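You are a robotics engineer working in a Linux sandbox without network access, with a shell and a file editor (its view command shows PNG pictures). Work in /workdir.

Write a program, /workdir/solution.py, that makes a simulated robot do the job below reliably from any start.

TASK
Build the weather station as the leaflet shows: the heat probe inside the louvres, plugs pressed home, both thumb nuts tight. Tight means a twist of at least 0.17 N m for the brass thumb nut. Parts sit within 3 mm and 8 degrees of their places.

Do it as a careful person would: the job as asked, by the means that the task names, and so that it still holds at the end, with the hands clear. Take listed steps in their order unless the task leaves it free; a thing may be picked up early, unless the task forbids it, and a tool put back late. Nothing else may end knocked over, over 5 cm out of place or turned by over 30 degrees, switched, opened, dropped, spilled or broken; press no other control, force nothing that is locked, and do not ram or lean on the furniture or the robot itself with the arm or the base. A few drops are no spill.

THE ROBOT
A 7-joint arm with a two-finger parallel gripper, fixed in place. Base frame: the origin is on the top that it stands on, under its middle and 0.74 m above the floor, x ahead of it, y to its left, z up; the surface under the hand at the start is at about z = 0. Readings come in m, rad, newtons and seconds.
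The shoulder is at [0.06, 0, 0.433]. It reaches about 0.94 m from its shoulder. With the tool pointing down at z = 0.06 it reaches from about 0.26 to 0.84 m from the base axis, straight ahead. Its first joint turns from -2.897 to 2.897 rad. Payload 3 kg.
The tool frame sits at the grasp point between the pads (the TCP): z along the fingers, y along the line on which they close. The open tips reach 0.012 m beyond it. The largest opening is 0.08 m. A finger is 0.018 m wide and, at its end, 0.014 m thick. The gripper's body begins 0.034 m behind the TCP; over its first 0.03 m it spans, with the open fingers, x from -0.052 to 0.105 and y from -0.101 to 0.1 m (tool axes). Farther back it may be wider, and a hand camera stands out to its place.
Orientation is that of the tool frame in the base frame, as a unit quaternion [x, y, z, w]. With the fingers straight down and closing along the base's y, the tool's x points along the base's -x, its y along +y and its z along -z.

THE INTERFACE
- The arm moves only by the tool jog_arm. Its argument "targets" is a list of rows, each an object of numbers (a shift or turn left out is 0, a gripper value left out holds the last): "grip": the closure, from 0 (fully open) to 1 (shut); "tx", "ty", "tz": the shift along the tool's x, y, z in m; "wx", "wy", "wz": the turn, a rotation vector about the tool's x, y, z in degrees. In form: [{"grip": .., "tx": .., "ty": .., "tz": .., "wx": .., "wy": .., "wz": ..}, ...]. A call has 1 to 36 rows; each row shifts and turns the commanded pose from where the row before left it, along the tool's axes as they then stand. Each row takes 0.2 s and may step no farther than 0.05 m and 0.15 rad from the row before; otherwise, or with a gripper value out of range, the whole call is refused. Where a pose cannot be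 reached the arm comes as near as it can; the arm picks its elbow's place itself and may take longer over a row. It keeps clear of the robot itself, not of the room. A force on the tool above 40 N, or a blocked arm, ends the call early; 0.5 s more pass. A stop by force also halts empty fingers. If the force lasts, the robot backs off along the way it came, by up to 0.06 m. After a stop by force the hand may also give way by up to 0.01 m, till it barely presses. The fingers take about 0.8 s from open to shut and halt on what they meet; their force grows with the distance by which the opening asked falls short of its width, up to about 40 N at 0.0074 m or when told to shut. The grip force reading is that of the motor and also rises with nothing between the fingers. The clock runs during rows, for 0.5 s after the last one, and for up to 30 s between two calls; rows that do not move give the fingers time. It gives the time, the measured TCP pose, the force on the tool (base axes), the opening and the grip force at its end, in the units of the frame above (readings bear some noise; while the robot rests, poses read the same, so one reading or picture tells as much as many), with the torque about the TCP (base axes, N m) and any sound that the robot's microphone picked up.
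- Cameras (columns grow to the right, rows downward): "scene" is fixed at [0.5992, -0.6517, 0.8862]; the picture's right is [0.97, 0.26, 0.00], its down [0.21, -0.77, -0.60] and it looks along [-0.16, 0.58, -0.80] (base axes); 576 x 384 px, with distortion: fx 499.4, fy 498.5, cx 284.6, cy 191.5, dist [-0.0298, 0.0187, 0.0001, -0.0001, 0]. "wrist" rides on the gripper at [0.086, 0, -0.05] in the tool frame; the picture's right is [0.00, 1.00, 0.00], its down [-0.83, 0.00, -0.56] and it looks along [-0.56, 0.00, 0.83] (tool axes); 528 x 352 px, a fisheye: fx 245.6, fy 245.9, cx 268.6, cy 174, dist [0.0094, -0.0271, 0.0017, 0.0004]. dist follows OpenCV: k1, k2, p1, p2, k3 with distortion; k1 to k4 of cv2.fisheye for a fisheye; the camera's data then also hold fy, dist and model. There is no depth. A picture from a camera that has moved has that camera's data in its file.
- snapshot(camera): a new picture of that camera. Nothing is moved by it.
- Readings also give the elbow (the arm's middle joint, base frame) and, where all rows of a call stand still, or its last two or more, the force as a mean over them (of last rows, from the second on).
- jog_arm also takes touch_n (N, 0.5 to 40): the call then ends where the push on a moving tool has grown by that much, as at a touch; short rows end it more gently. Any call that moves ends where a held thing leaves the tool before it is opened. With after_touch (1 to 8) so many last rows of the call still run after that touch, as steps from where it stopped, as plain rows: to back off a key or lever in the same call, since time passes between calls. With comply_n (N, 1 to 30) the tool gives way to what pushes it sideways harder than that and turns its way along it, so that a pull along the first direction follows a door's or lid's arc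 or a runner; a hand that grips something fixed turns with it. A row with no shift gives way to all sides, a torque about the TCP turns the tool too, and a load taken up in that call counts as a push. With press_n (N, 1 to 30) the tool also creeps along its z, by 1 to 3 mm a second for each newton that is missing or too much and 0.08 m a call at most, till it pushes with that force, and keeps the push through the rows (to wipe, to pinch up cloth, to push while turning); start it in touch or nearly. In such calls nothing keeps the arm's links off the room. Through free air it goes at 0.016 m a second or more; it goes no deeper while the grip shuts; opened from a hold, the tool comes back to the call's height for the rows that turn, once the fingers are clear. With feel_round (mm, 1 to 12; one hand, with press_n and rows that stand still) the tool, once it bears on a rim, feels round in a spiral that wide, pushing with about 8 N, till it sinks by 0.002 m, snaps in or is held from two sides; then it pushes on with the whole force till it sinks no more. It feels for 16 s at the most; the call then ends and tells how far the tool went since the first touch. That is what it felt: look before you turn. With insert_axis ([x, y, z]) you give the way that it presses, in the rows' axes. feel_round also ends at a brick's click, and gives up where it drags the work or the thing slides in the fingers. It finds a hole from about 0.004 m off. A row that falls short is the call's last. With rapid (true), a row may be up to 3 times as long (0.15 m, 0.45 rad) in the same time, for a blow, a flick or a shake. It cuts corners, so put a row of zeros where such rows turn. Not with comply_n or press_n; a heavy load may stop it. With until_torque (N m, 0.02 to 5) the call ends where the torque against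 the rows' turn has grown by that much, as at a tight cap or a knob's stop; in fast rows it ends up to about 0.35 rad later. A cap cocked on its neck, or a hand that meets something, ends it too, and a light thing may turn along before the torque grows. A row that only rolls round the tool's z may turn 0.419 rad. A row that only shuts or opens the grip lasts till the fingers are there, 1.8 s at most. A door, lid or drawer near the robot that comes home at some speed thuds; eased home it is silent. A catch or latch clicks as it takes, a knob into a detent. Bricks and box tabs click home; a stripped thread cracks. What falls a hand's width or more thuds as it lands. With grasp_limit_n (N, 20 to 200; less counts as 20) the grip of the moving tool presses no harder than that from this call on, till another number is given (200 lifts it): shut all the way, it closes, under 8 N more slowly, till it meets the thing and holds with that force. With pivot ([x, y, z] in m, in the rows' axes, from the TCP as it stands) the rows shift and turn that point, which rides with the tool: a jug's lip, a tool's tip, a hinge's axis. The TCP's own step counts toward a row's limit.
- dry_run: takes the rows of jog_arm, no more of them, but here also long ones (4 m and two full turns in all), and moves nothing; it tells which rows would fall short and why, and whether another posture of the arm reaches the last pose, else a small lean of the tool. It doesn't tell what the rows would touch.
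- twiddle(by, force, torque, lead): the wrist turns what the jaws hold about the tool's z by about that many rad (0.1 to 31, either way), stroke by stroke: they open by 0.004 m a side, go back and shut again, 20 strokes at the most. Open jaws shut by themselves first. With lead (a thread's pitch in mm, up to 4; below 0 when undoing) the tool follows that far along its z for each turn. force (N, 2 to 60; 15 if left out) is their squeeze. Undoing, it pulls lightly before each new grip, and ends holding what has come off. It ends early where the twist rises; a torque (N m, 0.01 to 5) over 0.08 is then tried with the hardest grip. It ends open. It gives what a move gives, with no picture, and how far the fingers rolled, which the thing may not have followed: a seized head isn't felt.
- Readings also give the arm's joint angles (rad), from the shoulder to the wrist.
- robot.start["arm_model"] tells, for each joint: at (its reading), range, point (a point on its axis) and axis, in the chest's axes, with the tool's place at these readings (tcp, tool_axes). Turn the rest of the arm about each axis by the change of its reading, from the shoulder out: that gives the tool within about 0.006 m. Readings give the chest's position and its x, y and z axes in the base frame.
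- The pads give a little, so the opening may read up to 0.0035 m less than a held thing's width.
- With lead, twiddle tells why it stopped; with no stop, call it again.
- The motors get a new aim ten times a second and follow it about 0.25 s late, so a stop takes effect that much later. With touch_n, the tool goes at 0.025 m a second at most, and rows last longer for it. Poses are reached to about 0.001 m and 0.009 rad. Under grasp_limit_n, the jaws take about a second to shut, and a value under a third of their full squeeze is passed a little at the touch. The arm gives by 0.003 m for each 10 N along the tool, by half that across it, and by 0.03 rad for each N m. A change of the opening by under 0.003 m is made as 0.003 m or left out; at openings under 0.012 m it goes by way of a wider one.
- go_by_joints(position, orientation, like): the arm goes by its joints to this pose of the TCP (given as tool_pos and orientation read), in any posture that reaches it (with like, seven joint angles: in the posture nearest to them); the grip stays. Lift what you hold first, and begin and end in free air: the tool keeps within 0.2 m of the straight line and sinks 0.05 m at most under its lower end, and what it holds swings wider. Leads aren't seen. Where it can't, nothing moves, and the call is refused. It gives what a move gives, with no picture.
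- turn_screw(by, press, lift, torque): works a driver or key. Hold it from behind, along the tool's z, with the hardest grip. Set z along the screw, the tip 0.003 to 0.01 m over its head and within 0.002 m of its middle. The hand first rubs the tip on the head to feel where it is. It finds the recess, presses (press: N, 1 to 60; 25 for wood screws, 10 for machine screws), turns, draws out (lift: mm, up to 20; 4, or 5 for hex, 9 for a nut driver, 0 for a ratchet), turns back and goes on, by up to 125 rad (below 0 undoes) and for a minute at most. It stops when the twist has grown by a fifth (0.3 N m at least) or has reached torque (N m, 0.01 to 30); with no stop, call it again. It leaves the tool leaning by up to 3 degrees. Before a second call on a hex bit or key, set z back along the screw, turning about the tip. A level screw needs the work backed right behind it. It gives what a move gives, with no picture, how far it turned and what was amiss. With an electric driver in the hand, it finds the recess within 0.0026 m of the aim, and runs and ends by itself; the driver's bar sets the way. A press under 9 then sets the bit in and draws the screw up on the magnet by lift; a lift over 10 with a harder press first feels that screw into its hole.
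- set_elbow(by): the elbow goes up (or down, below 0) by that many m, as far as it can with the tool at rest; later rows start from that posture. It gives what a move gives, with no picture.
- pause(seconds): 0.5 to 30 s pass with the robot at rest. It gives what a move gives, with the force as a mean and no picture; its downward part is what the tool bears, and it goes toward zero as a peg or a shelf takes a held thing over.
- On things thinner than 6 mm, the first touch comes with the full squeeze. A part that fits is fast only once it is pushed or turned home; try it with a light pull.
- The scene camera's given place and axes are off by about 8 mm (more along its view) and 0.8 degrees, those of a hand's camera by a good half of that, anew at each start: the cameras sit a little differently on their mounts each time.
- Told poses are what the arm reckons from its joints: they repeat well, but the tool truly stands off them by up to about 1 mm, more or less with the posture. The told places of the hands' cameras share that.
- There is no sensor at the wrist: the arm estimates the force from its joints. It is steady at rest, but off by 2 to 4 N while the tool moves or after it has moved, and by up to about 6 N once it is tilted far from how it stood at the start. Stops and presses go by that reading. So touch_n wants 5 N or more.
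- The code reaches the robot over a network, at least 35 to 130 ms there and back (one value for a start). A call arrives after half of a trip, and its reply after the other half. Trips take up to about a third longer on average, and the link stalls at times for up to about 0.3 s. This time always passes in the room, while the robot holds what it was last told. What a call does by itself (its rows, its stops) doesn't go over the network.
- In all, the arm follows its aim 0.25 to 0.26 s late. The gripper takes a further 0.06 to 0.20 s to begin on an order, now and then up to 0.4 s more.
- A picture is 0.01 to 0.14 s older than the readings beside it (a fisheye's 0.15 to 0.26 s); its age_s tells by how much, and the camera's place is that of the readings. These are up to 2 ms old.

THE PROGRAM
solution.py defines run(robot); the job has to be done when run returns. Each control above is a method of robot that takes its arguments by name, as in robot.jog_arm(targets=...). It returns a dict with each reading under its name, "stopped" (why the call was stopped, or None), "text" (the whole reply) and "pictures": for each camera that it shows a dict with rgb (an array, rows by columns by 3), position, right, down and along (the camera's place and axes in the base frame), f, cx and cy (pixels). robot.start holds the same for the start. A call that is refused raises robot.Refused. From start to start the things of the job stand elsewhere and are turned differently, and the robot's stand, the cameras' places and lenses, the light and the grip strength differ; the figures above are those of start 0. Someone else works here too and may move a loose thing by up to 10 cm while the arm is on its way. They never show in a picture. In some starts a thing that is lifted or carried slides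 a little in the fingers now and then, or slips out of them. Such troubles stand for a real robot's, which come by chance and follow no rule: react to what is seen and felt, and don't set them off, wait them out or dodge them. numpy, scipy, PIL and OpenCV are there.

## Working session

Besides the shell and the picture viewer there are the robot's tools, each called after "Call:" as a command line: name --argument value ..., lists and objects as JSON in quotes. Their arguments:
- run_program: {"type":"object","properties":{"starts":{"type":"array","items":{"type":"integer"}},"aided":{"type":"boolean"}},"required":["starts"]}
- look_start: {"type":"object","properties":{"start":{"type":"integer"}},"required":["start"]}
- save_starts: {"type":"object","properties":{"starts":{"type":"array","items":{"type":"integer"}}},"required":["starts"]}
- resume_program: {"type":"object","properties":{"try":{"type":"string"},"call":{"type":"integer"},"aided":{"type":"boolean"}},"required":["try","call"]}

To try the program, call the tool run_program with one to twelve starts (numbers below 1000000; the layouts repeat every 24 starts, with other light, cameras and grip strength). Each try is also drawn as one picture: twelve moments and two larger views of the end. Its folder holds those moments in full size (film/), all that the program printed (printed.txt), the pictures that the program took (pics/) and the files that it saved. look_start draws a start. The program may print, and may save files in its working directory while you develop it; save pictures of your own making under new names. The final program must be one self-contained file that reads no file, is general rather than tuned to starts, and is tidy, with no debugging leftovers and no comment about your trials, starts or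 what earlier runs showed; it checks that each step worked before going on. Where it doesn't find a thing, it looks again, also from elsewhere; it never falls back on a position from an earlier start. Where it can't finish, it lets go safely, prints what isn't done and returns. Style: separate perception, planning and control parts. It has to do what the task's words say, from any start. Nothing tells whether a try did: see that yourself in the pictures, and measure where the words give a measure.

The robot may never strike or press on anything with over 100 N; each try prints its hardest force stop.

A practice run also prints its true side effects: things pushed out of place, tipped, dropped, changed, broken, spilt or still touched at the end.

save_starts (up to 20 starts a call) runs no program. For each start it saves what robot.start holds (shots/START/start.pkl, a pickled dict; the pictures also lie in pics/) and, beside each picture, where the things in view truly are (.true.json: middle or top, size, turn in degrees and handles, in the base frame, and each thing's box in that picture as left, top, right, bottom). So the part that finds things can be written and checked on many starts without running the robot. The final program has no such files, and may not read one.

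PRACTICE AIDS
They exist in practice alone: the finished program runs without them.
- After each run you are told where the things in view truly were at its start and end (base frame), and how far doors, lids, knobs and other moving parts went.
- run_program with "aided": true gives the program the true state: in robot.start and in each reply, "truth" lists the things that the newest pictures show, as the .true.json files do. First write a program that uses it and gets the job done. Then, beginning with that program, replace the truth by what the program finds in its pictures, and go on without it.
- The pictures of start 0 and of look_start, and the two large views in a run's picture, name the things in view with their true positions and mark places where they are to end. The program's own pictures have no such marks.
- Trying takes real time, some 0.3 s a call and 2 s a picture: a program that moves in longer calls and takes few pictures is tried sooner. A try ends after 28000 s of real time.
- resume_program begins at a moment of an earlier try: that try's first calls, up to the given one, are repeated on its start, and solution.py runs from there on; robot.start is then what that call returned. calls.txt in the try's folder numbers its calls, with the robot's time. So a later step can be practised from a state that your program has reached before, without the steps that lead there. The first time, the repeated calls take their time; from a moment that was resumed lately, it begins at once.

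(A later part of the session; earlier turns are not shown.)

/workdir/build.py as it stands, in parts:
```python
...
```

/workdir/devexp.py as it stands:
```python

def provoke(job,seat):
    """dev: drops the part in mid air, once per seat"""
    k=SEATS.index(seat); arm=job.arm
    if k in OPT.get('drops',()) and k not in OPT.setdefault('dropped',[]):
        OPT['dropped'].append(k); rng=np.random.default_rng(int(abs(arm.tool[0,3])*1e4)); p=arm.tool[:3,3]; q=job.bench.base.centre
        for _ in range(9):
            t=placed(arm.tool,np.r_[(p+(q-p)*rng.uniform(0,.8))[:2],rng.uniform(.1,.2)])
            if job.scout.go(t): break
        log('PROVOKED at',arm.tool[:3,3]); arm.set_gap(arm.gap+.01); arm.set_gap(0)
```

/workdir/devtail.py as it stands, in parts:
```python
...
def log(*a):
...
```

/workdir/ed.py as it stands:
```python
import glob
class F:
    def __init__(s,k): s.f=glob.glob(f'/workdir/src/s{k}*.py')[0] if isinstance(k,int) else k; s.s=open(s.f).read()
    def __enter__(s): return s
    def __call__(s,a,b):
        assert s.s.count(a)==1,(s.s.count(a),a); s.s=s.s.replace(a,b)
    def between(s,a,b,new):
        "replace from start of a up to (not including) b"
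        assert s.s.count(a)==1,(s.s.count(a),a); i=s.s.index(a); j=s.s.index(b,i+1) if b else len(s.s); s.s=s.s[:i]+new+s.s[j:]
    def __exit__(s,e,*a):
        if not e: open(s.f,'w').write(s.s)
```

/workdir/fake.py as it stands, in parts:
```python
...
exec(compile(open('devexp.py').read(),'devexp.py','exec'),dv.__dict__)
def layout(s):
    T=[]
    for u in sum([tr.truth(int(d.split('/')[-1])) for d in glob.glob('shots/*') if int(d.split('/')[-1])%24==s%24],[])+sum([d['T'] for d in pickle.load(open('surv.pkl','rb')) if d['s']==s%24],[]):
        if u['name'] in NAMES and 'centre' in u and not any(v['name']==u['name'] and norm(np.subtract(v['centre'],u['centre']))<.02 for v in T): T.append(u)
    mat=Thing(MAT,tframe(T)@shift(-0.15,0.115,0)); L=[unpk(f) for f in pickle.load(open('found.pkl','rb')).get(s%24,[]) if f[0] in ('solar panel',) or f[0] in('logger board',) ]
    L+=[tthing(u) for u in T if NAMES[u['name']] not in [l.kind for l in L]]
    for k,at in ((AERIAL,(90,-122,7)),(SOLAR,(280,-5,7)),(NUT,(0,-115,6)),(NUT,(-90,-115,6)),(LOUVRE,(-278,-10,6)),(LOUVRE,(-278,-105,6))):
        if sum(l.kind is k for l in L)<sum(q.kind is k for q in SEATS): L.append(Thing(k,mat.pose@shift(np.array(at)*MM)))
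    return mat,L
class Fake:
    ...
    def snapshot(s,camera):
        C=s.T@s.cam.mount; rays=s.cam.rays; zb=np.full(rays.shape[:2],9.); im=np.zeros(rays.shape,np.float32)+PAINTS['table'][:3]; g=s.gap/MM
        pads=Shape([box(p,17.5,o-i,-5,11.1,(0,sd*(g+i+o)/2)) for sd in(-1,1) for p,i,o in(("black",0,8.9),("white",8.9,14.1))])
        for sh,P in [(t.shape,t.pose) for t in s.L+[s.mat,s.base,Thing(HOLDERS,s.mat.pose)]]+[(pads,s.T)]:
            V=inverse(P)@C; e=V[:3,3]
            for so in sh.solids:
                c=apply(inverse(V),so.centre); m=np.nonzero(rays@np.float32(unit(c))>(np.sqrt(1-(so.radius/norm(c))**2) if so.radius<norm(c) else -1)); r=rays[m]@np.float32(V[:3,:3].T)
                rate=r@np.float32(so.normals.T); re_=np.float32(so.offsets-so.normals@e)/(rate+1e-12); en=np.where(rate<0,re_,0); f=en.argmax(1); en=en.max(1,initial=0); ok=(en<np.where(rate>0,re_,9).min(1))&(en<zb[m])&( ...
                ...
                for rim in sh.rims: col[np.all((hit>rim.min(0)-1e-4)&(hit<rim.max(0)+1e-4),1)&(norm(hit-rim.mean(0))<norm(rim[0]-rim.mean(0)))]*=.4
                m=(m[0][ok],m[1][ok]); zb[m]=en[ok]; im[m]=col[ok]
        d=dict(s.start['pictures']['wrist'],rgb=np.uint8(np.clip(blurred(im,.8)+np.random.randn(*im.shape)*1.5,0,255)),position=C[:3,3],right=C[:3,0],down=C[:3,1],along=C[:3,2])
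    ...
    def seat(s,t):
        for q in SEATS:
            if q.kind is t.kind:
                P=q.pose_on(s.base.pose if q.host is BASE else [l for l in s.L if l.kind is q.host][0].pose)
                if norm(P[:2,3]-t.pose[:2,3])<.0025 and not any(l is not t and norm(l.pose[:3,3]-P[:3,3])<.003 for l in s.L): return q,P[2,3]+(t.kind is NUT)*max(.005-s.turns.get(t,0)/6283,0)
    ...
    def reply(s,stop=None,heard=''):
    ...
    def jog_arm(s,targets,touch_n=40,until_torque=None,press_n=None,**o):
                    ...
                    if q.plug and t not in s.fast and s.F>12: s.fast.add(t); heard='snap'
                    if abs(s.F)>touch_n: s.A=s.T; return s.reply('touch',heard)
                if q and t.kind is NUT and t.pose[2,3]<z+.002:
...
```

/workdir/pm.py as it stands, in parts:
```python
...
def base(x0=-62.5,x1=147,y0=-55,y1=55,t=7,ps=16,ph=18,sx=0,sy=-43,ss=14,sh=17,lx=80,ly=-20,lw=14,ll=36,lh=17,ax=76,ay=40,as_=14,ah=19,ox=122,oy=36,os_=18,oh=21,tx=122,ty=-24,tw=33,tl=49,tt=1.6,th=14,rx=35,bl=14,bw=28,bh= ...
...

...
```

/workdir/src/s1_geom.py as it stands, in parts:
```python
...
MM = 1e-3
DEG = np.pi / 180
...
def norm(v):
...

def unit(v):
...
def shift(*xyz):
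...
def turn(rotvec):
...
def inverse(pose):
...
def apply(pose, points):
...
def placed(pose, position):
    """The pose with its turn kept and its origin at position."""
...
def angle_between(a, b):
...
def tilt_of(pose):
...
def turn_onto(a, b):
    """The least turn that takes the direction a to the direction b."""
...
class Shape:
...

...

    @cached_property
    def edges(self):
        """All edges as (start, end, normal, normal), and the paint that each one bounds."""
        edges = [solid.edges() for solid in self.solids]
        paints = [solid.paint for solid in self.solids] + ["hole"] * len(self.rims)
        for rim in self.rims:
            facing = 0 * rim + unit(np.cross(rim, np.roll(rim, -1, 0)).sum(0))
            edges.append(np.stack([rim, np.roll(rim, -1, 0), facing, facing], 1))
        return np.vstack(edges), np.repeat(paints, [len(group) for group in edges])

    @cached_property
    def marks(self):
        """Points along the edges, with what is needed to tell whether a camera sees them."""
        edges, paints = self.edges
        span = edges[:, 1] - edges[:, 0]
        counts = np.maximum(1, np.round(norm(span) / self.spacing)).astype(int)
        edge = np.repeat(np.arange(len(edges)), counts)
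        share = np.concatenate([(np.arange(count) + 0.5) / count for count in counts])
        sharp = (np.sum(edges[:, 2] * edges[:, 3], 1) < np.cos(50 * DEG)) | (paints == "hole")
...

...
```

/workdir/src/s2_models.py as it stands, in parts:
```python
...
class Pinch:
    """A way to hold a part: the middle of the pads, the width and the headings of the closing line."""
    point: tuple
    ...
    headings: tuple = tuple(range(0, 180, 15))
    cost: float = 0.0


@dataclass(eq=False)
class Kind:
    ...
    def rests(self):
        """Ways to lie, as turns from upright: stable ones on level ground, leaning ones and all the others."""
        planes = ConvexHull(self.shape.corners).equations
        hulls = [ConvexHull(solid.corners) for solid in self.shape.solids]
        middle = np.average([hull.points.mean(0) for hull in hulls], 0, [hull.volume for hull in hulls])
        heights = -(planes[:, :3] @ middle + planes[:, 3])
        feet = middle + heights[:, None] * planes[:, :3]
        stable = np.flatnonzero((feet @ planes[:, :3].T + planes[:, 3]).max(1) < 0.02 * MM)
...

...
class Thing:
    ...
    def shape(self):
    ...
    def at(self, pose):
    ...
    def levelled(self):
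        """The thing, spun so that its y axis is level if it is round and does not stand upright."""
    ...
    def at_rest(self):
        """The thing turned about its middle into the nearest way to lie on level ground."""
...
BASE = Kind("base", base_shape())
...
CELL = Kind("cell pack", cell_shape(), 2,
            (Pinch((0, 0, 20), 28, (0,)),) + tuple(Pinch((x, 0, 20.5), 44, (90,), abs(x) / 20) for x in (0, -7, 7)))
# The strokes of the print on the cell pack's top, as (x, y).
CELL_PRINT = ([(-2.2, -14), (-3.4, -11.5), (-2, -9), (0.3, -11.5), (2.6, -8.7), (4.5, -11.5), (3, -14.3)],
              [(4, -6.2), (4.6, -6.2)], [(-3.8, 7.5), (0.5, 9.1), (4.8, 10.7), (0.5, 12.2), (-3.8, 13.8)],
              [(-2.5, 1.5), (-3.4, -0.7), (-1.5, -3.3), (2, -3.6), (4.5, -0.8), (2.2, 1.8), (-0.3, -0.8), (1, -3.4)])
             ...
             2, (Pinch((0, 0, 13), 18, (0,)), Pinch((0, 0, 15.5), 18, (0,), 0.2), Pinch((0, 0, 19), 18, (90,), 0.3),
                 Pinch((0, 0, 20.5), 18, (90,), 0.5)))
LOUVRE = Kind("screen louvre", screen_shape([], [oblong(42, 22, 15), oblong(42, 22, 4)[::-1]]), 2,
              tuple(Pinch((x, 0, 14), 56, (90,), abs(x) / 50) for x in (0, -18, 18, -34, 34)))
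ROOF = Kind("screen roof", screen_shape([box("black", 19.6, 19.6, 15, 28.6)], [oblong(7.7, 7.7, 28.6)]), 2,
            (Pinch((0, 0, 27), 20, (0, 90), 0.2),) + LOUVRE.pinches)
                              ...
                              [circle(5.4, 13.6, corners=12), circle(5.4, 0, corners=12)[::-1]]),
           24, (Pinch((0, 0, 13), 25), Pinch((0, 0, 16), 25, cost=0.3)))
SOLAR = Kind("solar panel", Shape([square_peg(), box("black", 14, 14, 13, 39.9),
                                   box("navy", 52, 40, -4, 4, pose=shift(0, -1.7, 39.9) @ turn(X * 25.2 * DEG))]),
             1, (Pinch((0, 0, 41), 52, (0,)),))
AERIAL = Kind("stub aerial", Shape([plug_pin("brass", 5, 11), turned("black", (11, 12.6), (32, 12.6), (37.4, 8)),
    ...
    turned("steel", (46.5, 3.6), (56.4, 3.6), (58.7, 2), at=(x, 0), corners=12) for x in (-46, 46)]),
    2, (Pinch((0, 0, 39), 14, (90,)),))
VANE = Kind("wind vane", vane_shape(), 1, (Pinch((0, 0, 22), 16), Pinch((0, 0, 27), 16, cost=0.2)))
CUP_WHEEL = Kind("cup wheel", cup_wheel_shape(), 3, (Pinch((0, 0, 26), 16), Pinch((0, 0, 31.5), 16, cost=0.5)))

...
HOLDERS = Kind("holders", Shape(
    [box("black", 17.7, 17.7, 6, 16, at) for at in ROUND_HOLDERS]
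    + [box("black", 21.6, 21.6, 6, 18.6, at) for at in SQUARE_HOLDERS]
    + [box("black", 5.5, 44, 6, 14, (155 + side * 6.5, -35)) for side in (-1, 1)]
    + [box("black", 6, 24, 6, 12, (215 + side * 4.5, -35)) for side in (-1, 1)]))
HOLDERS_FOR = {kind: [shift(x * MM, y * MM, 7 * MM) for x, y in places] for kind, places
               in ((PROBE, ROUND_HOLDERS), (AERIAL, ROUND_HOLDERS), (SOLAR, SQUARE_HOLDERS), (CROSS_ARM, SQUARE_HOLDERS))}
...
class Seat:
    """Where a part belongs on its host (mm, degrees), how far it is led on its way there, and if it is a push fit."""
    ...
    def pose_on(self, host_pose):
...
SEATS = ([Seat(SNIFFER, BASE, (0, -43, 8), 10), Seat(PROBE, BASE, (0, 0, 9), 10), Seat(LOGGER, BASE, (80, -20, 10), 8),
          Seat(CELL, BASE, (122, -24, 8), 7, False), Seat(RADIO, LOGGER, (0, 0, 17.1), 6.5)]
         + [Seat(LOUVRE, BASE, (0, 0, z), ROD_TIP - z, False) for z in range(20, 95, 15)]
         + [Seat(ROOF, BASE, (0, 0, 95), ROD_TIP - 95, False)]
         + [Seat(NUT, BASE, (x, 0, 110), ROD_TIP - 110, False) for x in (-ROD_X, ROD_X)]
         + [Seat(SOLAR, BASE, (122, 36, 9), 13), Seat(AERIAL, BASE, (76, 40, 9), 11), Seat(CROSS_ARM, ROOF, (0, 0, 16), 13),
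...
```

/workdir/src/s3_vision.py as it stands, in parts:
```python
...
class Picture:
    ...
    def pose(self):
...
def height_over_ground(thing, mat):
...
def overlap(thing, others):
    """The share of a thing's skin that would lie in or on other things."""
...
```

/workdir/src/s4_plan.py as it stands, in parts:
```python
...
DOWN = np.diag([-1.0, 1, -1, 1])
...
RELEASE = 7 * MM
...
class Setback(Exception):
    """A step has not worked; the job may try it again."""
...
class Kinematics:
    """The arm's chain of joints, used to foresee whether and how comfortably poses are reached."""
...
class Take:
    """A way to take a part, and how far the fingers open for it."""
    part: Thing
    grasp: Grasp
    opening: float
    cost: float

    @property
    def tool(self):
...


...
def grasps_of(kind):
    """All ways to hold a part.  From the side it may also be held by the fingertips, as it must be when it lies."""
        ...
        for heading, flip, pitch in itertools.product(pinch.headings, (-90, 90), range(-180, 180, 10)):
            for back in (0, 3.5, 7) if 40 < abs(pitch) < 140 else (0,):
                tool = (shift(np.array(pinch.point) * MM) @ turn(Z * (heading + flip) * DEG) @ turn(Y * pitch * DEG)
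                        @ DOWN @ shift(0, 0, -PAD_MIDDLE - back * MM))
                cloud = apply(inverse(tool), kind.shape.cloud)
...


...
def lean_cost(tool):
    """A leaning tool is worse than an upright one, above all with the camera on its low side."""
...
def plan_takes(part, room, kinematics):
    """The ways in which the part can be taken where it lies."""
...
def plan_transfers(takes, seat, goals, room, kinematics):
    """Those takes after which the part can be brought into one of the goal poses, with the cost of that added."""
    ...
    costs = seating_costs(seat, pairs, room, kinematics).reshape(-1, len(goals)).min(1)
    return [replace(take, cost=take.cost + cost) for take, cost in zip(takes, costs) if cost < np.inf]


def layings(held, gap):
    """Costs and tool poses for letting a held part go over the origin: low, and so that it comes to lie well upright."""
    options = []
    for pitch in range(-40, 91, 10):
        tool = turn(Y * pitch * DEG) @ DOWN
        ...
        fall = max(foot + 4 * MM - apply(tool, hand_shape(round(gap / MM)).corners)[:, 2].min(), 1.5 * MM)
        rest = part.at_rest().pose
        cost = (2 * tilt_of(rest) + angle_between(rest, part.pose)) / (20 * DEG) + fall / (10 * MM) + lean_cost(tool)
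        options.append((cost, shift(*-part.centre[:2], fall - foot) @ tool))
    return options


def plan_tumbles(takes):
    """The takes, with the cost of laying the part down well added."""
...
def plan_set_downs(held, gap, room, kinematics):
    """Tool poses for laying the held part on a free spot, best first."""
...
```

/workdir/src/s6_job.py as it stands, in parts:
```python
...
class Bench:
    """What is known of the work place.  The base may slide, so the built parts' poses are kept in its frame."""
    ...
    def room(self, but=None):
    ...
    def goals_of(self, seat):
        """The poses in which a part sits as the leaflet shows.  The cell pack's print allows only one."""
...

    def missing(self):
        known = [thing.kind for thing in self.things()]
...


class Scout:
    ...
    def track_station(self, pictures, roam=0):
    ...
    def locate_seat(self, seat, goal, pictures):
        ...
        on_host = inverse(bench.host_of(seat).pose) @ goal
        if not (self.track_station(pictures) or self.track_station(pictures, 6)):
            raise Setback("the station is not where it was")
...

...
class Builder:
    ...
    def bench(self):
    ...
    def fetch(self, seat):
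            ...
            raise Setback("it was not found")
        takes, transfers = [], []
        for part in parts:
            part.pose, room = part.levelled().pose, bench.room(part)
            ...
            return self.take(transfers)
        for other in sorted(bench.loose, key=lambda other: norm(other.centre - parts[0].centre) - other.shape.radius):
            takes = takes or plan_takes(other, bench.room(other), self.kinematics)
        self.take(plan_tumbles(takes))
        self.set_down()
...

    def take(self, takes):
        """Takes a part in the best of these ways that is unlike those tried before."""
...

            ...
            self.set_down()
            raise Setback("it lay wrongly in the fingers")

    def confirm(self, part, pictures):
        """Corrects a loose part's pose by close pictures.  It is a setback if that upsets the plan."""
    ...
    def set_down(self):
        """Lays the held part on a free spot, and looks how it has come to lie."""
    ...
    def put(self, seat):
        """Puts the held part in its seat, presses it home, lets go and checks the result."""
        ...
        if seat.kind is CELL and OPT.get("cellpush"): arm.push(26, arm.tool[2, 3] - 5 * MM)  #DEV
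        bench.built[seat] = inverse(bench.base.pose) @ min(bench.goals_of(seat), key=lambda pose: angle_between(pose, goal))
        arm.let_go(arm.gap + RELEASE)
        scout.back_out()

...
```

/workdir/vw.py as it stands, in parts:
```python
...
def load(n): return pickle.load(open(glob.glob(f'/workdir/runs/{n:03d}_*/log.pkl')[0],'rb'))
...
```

```bash
cd /workdir && python - <<'E'
from ed import F
with F(4) as r:
    r("if 40 < abs(pitch) < 140 else","if abs(pitch) > 40 else")
with F(2) as r:
    r("(Pinch((0, 0, 20), 28, (0,)),) + tuple(","(Pinch((0, 0, 20), 28, (0,)), Pinch((0, 0, 11), 28, (0,), 1), Pinch((0, 0, 11), 44, (90,), 1))\n            + tuple(")
    r("Pinch((0, 0, 20.5), 18, (90,), 0.5)))","Pinch((0, 0, 20.5), 18, (90,), 0.5), Pinch((0, 0, 13.5), 26, (90,), 0.5), Pinch((0, 0, 8), 26, (90,), 1),\n                 Pinch((0, 0, 10), 18, (0,), 1)))")
    r("for x in (0, -18, 18, -34, 34)))","for x in (0, -18, 18, -34, 34))\n              + tuple(Pinch((x, 0, 8), 56, (90,), 1.5) for x in (0, -34, 34)))")
    r("Pinch((0, 0, 16), 25, cost=0.3)))","Pinch((0, 0, 16), 25, cost=0.3), Pinch((0, 0, 9), 25, cost=0.6)))")
    r("1, (Pinch((0, 0, 41), 52, (0,)),))","1, (Pinch((0, 0, 41), 52, (0,)), Pinch((0, 0, 20), 14, (0, 90), 1)))")
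    r("2, (Pinch((0, 0, 39), 14, (90,)),))","2, (Pinch((0, 0, 39), 14, (90,)), Pinch((0, 0, 22), 14, (0,), 1)))")
    r("Pinch((0, 0, 27), 16, cost=0.2)))","Pinch((0, 0, 27), 16, cost=0.2),\n                                           Pinch((0, 0, 5), 16, cost=1)))")
    r("Pinch((0, 0, 31.5), 16, cost=0.5)))","Pinch((0, 0, 31.5), 16, cost=0.5),\n                                                     Pinch((0, 0, 4), 16, cost=1)))")
with F(6) as r:
    r('''        for other in sorted(bench.loose, key=lambda other: norm(other.centre - parts[0].centre) - other.shape.radius):
            takes = takes or plan_takes(other, bench.room(other), self.kinematics)
''','''        for other in sorted(bench.loose, key=lambda other: norm(other.centre - parts[0].centre))[1:3]:
            takes = takes or plan_takes(other, bench.room(other), self.kinematics)
''')
with F('/workdir/fake.py') as r:
    r("                m=(m[0][ok]","""                if sh is CELL.shape and len(hit): col[cKDTree(np.c_[INK,np.full(len(INK),22)]*MM).query(hit)[0]<.001]=200
                m=(m[0][ok]""")
    r("def layout(s):","INK=np.vstack([np.linspace(a,b,9) for k in CELL_PRINT for a,b in zip(k,k[1:])])\ndef layout(s):")
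    r("s.reply('touch',heard)","s.reply('changed by',heard)")
E
cat > t23.py <<'E'
from fake import *
rng=np.random.default_rng(1); st=pickle.load(open('shots/2/start.pkl','rb')); kin=Kinematics(st)
def bench_at(lay,k):
    mat,L=layout(lay); b=Bench(mat); b.loose=list(L)
    for q in SEATS[:k+1]:
        b.loose.remove([l for l in b.loose if l.kind is q.kind][0])
        if q is not SEATS[k]: b.built[q]=inverse(b.base.pose)@b.goals_of(q)[0]
    return b
for k in map(int,sys.argv[1:]):
    seat=SEATS[k]; kind=seat.kind; t0=time.time(); n=len(grasps_of(kind)); print(kind.name,n,f'{time.time()-t0:.0f}s')
    for rest in kind.rests['stable']:
        out=[]
        for lay in (2,7,9):
            b=bench_at(lay,k)
            while 1:
                t=Thing(kind,placed(turn(Z*rng.uniform(0,7))@rest,apply(b.mat.pose,[rng.uniform(-.25,.25),rng.uniform(-.26,.1),0]))); t.pose[2,3]-=height_over_ground(t,b.mat)
                if b.room().tree.query(apply(t.pose,t.shape.cloud))[0].min()>.01 and abs(abs(apply(inverse(b.mat.pose),t.centre)[1])-.16)>.03: break
            s=''
            for i in range(4):
                t=t.levelled(); room=b.room(); T=plan_takes(t,room,kin); R=plan_transfers(T,seat,b.goals_of(seat),room,kin)
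                if R: s+=f'OK{min(x.cost for x in R):.1f}'; break
                if not T: s+='NOTAKE'; break
                tk=min(plan_tumbles(T),key=lambda x:x.cost); held=t.at(inverse(tk.grasp.tool)); tool=next(plan_set_downs(held,tk.grasp.width+RELEASE,room,kin)); t=held.at(tool@held.pose)
                s+=f'({tilt_of(t.pose)/DEG:.0f},{height_over_ground(t,b.mat)/MM:.0f}mm)'; t=t.at_rest(); t.pose[2,3]-=height_over_ground(t,b.mat); s+=f'>{tilt_of(t.pose)/DEG:.0f} '
            out.append(s)
        print('  ',round(tilt_of(rest)/DEG),round(np.arctan2(rest[2,1],rest[2,0])/DEG),' | '.join(out),flush=True)
    print(f'  {time.time()-t0:.0f}s')
E
(timeout 560 python t23.py 0 1 2 3 4 5 > o1.txt 2>&1 &) ; timeout 560 python t23.py 11 13 14 15 16 17 > o2.txt 2>&1; sleep 5; cat o1.txt o2.txt
```

```text
smoke sniffer 4320 4s
   180 -90 (130,2mm)>90 (20,4mm)>0 OK0.8 | (130,2mm)>90 OK5.2 | (130,2mm)>90 (20,2mm)>0 OK0.8
   90 -75 (20,9mm)>0 OK0.8 | NOTAKE | (50,2mm)>49 OK2.3
   49 -90 OK2.6 | OK4.7 | OK2.3
  141s
heat probe 3960 4s
   90 -15 OK8.8 | OK5.9 | (40,1mm)>0 OK2.0
   180 -90 (120,2mm)>90 OK6.3 | (120,2mm)>90 OK5.3 | (120,2mm)>90 OK6.3
  113s
logger board 720 1s
   180 -90 (130,2mm)>82 (30,2mm)>0 OK0.7 | (120,1mm)>82 OK3.5 | (130,2mm)>82 OK3.5
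   33 180 (10,2mm)>0 OK0.6 | OK2.1 | OK2.0
   145 180 (90,2mm)>82 (40,2mm)>33 OK3.1 | (90,2mm)>82 (10,2mm)>0 OK0.6 | (90,2mm)>82 (10,2mm)>0 OK0.6
   82 180 (10,2mm)>0 OK0.6 | (10,2mm)>0 OK0.6 | (10,2mm)>0 OK0.6
   82 -90 OK3.2 | NOTAKE | (40,2mm)>0 OK0.6
  59s
cell pack 1080 2s
   180 -90 (130,1mm)>90 (40,2mm)>0 OK3.0 | (120,2mm)>90 (40,2mm)>0 OK3.2 | (120,2mm)>90 OK7.9
   90 0 (40,2mm)>0 OK3.2 | OK6.4 | OK8.2
   90 -90 (30,2mm)>0 OK3.1 | NOTAKE | (40,10mm)>0 OK3.2
  50s
radio module 1138 1s
   180 -90 (130,2mm)>93 (40,2mm)>38 OK2.6 | (130,2mm)>93 (10,6mm)>0 OK1.0 | (130,2mm)>93 (10,6mm)>0 OK1.0
   38 180 OK2.2 | (0,2mm)>0 OK1.0 | OK2.3
   93 0 (10,6mm)>0 OK1.0 | (60,2mm)>38 OK2.2 | (50,2mm)>38 OK2.1
   118 -90 NOTAKE | (70,2mm)>48 OK2.3 | (70,2mm)>48 OK2.0
   48 90 OK4.8 | OK2.0 | OK2.3
  72s
screen louvre 936 4s
   180 -90 (130,2mm)>90 OK4.6 | (130,2mm)>90 OK4.2 | (130,2mm)>90 OK4.2
   90 -90 NOTAKE | NOTAKE | NOTAKE
   90 0 OK4.7 | OK3.8 | OK4.5
  42s
thumb nut 6480 5s
   180 -90 (130,2mm)>90 OK3.4 | (130,2mm)>90 OK3.3 | (130,2mm)>90 OK3.4
   90 135 OK9.5 | OK5.9 | OK3.8
  129s
solar panel 306 1s
   155 90 (100,2mm)>61 OK2.9 | (120,2mm)>60 NOTAKE | (100,2mm)>61 OK1.8
   72 -90 (30,2mm)>0 OK1.2 | (30,2mm)>0 OK1.1 | (20,2mm)>0 OK3.3
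   61 90 (30,2mm)>0 OK1.0 | OK2.3 | (30,2mm)>0 OK1.0
   60 -164 NOTAKE | NOTAKE | NOTAKE
   60 -16 NOTAKE | NOTAKE | NOTAKE
  21s
stub aerial 3588 4s
   94 150 (40,2mm)>0 OK0.7 | (40,2mm)>0 OK0.8 | (40,2mm)>0 OK0.7
   180 -90 (120,2mm)>94 (40,2mm)>0 OK0.7 | (110,1mm)>94 (40,2mm)>0 OK0.8 | (110,1mm)>94 (40,2mm)>0 OK0.7
  147s
cross arm 202 1s
   90 -90 OK7.0 | OK7.7 | OK5.7
   180 -90 (100,2mm)>36 OK0.8 | (100,2mm)>36 OK0.9 | (130,2mm)>90 OK6.7
   36 0 OK0.7 | OK2.8 | NOTAKE
  9s
wind vane 2268 7s
   90 90 OK3.9 | OK4.2 | NOTAKE
   90 -90 OK6.1 | (40,1mm)>0 OK0.3 | OK4.0
   180 -90 (80,2mm)>28 OK0.5 | (120,2mm)>90 OK3.8 | (80,24mm)>28 OK0.5
   143 180 OK11.5 | (70,2mm)>28 OK0.5 | OK13.2
   28 -165 OK0.6 | OK1.2 | OK0.9
   90 0 OK5.0 | (40,2mm)>0 OK0.4 | OK3.7
  147s
cup wheel 1320 10s
   135 -2 (70,2mm)>64 OK1.5 | (80,2mm)>64 OK1.5 | (80,2mm)>64 OK1.5
   180 -90 (90,16mm)>64 OK1.5 | (90,1mm)>64 OK1.6 | (90,5mm)>64 OK1.5
   153 -90 (90,2mm)>64 OK1.5 | (90,5mm)>64 OK1.5 | (90,2mm)>64 OK1.5
   64 -1 OK1.6 | OK1.5 | OK2.0
  88s
```

```bash
cd /workdir && python - <<'E'
from ed import F
with F(2) as r:
    r('''        hulls = [ConvexHull(solid.corners) for solid in self.shape.solids]
        middle = np.average([hull.points.mean(0) for hull in hulls], 0, [hull.volume for hull in hulls])
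        heights = -(planes[:, :3] @ middle + planes[:, 3])
        feet = middle + heights''','''        heights = -(planes[:, :3] @ self.middle + planes[:, 3])
        feet = self.middle + heights''')
    r('''    @cached_property
    def rests(self):''','''    @cached_property
    def middle(self):
        hulls = [ConvexHull(solid.corners) for solid in self.shape.solids]
        return np.average([hull.points.mean(0) for hull in hulls], 0, [hull.volume for hull in hulls])

    @cached_property
    def topples(self):
        """Directions all round in the thing's frame, and what points up in the end if it is let go with each of them up."""
        ups = unit(np.random.default_rng(0).normal(size=(4000, 3)))
        heights = -((self.shape.corners - self.middle) @ ups.T).min(0)
        near = cKDTree(ups).query(ups, 16)[1]
        lower = near[np.arange(len(ups)), heights[near].argmin(1)]
        for _ in range(6):
            lower = lower[lower]
        return ups, ups[lower]

    @cached_property
    def rests(self):''')
    r('''the width and the headings of the closing line."""''','''the width, and the headings and the slope of the closing line."""''')
    r("    cost: float = 0.0\n","    cost: float = 0.0\n    slope: float = 0.0\n")
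    r("Pinch((0, 0, 20), 14, (0, 90), 1)))","Pinch((0, 0, 17), 14, (0, 90), 1))\n             + tuple(Pinch((x, -1.7, 39.9), 40, (90,), 1, 25.2) for x in (-16, 0, 16)))")
    r.s+='''
# A part that cannot stand by itself may be stood in a holder, to be taken anew from there.
PARKINGS = [Seat(kind, HOLDERS, tuple(holder[:3, 3] / MM), 9 if kind.is_round else 11.6, False, heading)
            for kind, holders in HOLDERS_FOR.items() for holder in holders for heading in range(0, 360 // kind.symmetry, 90)]
'''
with F(4) as r:
    r('''tool = (shift(np.array(pinch.point) * MM) @ turn(Z * (heading + flip) * DEG) @ turn(Y * pitch * DEG)
                        @ DOWN @''','''tool = (shift(np.array(pinch.point) * MM) @ turn(X * pinch.slope * DEG) @ turn(Z * (heading + flip) * DEG)
                        @ turn(Y * pitch * DEG) @ DOWN @''')
    r('''        rest = part.at_rest().pose
        cost = (2 * tilt_of(rest) + angle_between(rest, part.pose)) / (20 * DEG) + fall / (10 * MM) + lean_cost(tool)
''','''        ends = finals[starts @ part.pose[2, :3] > np.cos(12 * DEG)]
        tilt, swing = np.arccos(ends[:, 2]).mean(), np.arccos(0.999 * ends @ part.pose[2, :3]).mean()
        cost = (2 * tilt + swing) / (30 * DEG) + fall / (10 * MM) + lean_cost(tool)
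''')
    r('''    options = []
    for pitch in range(-40''','''    options, (starts, finals) = [], held.kind.topples
    for pitch in range(-40''')
    r('''    """A way to take a part, and how far the fingers open for it."""''','''    """A way to take a part, how far the fingers open for it, and the seat that it is bound for, if any."""''')
    r('''    opening: float
    cost: float
''','''    opening: float
    cost: float
    seat: Seat = None
''')
    r("return [replace(take, cost=take.cost + cost) for","return [replace(take, cost=take.cost + cost, seat=seat) for")
with F(6) as r:
    r.between("        takes, transfers = [], []\n","    def take(self",'''        options, detour = [], 2.5 + 0.7 * len(self.tried_grips)
        for part in parts:
            part.pose, room = part.levelled().pose, bench.room(part)
            takes = plan_takes(part, room, self.kinematics)
            options += plan_transfers(takes, seat, bench.goals_of(seat), room, self.kinematics)
            if min((take.cost for take in options), default=np.inf) > 4.5:
                detours = plan_tumbles(takes)
                for parking in bench.parkings_for(part):
                    detours += plan_transfers(takes, parking, bench.goals_of(parking)[::3], room, self.kinematics)
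                options += [replace(take, cost=take.cost + detour) for take in detours]
        for neighbour in sorted(bench.loose, key=lambda other: norm(other.centre - parts[0].centre))[1:3]:
            options = options or plan_tumbles(plan_takes(neighbour, bench.room(neighbour), self.kinematics))
        log("plan", len(options))  #DEV
        bound_for = self.take(options).seat
        if bound_for is not seat:
            self.put(bound_for) if bound_for else self.set_down()
            raise Setback("it lay awkwardly")

''')
    r('''            raise Setback("it lay wrongly in the fingers")
''','''            raise Setback("it lay wrongly in the fingers")
        return take
''')
    r('''    def missing(self):''','''    def parkings_for(self, part):
        return [seat for seat in PARKINGS if seat.kind is part.kind and not overlap(part.at(self.goals_of(seat)[0]), self.loose)]

    def add(self, seat, goal):
        if seat.host is HOLDERS:
            self.loose.append(Thing(seat.kind, goal))
        else:
            self.built[seat] = inverse(self.base.pose) @ min(self.goals_of(seat), key=lambda pose: angle_between(pose, goal))

    def missing(self):''')
    r("        bench.built[seat] = inverse(bench.base.pose) @ min(bench.goals_of(seat), key=lambda pose: angle_between(pose, goal))\n","        bench.add(seat, goal)\n")
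    r("        if not (self.track_station(pictures) or","        if seat.host is not HOLDERS and not (self.track_station(pictures) or")
with F('/workdir/t23.py') as r:
    r.between("                if R: s+=","                tk=" if 0 else "; held=t.at(",'''                D=[]
                if min([x.cost for x in R]+[99])>4.5:
                    D=plan_tumbles(T)+[x for q in b.parkings_for(t) for x in plan_transfers(T,q,b.goals_of(q)[::3],room,kin)]
                if not T: s+='NOTAKE'; break
                tk=min(R+[replace(x,cost=x.cost+2.5+.7*i) for x in D],key=lambda x:x.cost)
                if tk.seat: s+=f'{"OK" if tk.seat is seat else "PARK"}{tk.cost:.1f}'; break
                pass''')
    r("t=t.at_rest();","u,f=kind.topples; t.pose=turn_onto(t.pose[:3,:3]@f[(u@t.pose[2,:3]).argmax()],Z)@placed(t.pose,0*X)+shift(t.pose[:3,3])-np.eye(4); t=t.at_rest();")
with F('/workdir/fake.py') as r:
    r("for q in SEATS:\n            if q.kind is t.kind:","for q in SEATS+PARKINGS:\n            if q.kind is t.kind:")
    r("P=q.pose_on(s.base.pose if q.host is BASE else","P=q.pose_on(s.base.pose if q.host is BASE else s.mat.pose if q.host is HOLDERS else")
E
(timeout 560 python t23.py 13 14 0 1 > o1.txt 2>&1 &) ; timeout 500 python fake.py 2 quick=3 2>&1 | cut -c1-150 | grep -E '=====|SETB|Error|line|print|poke|nut|after|take|built|done' > o2.txt; cat o1.txt o2.txt
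```

```text
solar panel 780 4s
   155 90 (90,2mm)>61 OK2.9 | (90,2mm)>61 OK3.2 | (90,2mm)>61 OK2.7
   72 -90 PARK7.3 | (70,2mm)>72 PARK5.3 | NOTAKE
   61 90 (60,2mm)>61 OK1.5 | OK1.7 | OK1.9
   60 -164 (63,2mm)>60 PARK8.0 | (63,2mm)>60 PARK5.5 | (63,1mm)>60 PARK5.5
   60 -16 OK3.1 | OK3.6 | OK2.8
  53s
stub aerial 3588 4s
   94 150 (90,2mm)>94 PARK8.0 | PARK9.0 | PARK7.5
   180 -90 (130,2mm)>94 PARK8.9 | (120,2mm)>94 PARK9.2 | (120,2mm)>94 PARK8.7
  93s
smoke sniffer 4320 3s
   180 -90 (130,2mm)>90 (90,1mm)>90 (90,1mm)>90 (90,1mm)>90  | (130,2mm)>90 OK4.9 | (130,2mm)>90 (90,1mm)>90 (90,1mm)>90 (90,1mm)>90 
   90 -75 OK5.5 | OK5.2 | NOTAKE
0 0s ===== 3 cell pack real 0 cpu 1
4 6s take cost 3.04 w 44 open 56 lean 20 pitch 20 at [0. 0. 20.]
4 6s print [0.6 0.15 0.15 0.36]
7 10s print [0.61 0.15 0.15 0.36]
21 23s poke [0. 0. -0.23] ray [-0.48 -0.02 -0.88]
25 25s after 0.67 [0. -0. -0.5 -0.2 -0.3 0.] 
25 25s ===== 4 radio module real 10 cpu 11
29 29s take cost 1.61 w 18 open 30 lean 10 pitch 10 at [0. 0. 20.]
46 49s poke [0. -0. -0.59] ray [0.6 -0.01 -0.8]
54 55s ===== 5 screen louvre real 21 cpu 21
58 60s take cost 1.62 w 56 open 68 lean 0 pitch 0 at [0. 0. 14.]
75 78s poke [-0. -0. 50.94] free ray [0.43 0.01 -0.9]
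78 80s after 0.61 [-0. 0. 0.4 -0. -0.4 0.1] 
78 80s ===== 6 screen louvre real 42 cpu 41
82 85s take cost 1.16 w 56 open 68 lean 0 pitch 0 at [0. 0. 14.]
99 104s poke [-0. -0. 35.95] free ray [0.47 0.01 -0.88]
102 106s after 0.61 [-0.1 -0. -0.2 -0.1 -0.2 0.1] 
102 106s ===== 7 screen louvre real 57 cpu 56
106 110s take cost 1.23 w 56 open 68 lean 0 pitch 0 at [0. 0. 14.]
123 128s poke [0.01 -0. 20.95] free ray [0.5 0.01 -0.87]
126 130s after 0.65 [0.2 0. -0.3 0.2 -0.1 0.1] 
126 130s ===== 8 screen louvre real 70 cpu 69
130 136s take cost 1.33 w 56 open 68 lean 0 pitch 0 at [-18. 0. 14.]
147 155s poke [-0. -0.01 10.56] free ray [0.61 0.01 -0.79]
150 157s after 0.71 [0. 0. -0.1 0.1 0.1 0.] 
150 157s ===== 9 screen louvre real 82 cpu 80
154 165s take cost 1.84 w 56 open 68 lean -10 pitch -10 at [18. 0. 14.]
171 186s poke [0. 0. 0.05] free ray [0.73 0.01 -0.68]
174 188s after 0.72 [0. -0. 0. 0. -0.1 0.] 
174 188s ===== 10 screen roof real 93 cpu 91
176 192s take cost 1.39 w 20 open 32 lean 20 pitch 20 at [0. 0. 27.]
194 210s poke [0.01 -0. 0.12] ray [-0.01 0.41 -0.91]
198 213s after 0.68 [0. 0.2 -0.4 0.2 0.1 -0.] 
198 213s ===== 11 thumb nut real 109 cpu 107
202 218s take cost 0.77 w 25 open 37 lean 10 pitch 10 at [0. 0. 16.]
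219 234s poke [0. 0. 4.63] ray [0.56 0.16 -0.81]
223 238s nut 0.78 [0.2 -0. 4.5] 
253 272s nut 0.81 [-0.1 -0.2 3.2] 
282 306s nut 0.81 [0.2 -0.1 1.5] 
311 339s nut 0.80 [0. -0. -0.] 
324 347s nut 0.76 [-0. 0.1 -0.1] 
325 349s ===== 12 thumb nut real 158 cpu 155
329 353s take cost 0.81 w 25 open 37 lean 0 pitch 0 at [0. 0. 16.]
346 370s poke [0. -0. 4.87] ray [0.59 0.35 -0.73]
350 375s nut 0.77 [0.2 -0.1 4.3] 
380 409s nut 0.78 [-0.2 -0.1 3.2] 
410 443s nut 0.78 [-0.1 0. 1.7] 
439 476s nut 0.78 [-0.1 0.1 0.2] 
452 484s nut 0.75 [0. 0.1 -0.1] 
453 486s ===== 13 solar panel real 196 cpu 191
457 493s take cost 1.29 w 52 open 64 lean 30 pitch 30 at [0. 0. 41.]
474 514s poke [0.01 0. -0.4] ray [-0.01 0.31 -0.95]
482 519s ===== 14 stub aerial real 208 cpu 203
486 525s take cost 0.76 w 8 open 20 lean 20 pitch 20 at [0. 0. 52.]
503 541s poke [0.01 0. -0.] ray [0.39 0.01 -0.92]
511 546s ===== 15 cross arm real 234 cpu 228
515 550s take cost 0.29 w 14 open 26 lean 0 pitch 0 at [0. 0. 39.]
532 567s poke [-0. 0. -0.04] ray [0.6 0.01 -0.8]
540 572s ===== 16 wind vane real 243 cpu 237
544 578s take cost 0.33 w 16 open 28 lean 10 pitch 10 at [0. 0. 22.]
561 595s poke [0. 0. 0.09] ray [-0.4 0.4 -0.82]
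565 597s after 0.71 [-0.1 0.1 0.5 -0.2 0.4 -0.4] 
565 597s ===== 17 cup wheel real 265 cpu 258
569 602s take cost 0.55 w 16 open 28 lean 10 pitch 10 at [0. 0. 26.]
586 621s poke [-0.01 0. 0.37] ray [0.55 -0. -0.83]
590 624s after 0.72 [-0.1 -0. -0. 0.5 -0.4 -0.] 
The weather station is built.
```

```bash
cd /workdir
pkill -f t23.py; python build.py check=1 cellpush=1
```

```text
2391 lines
```

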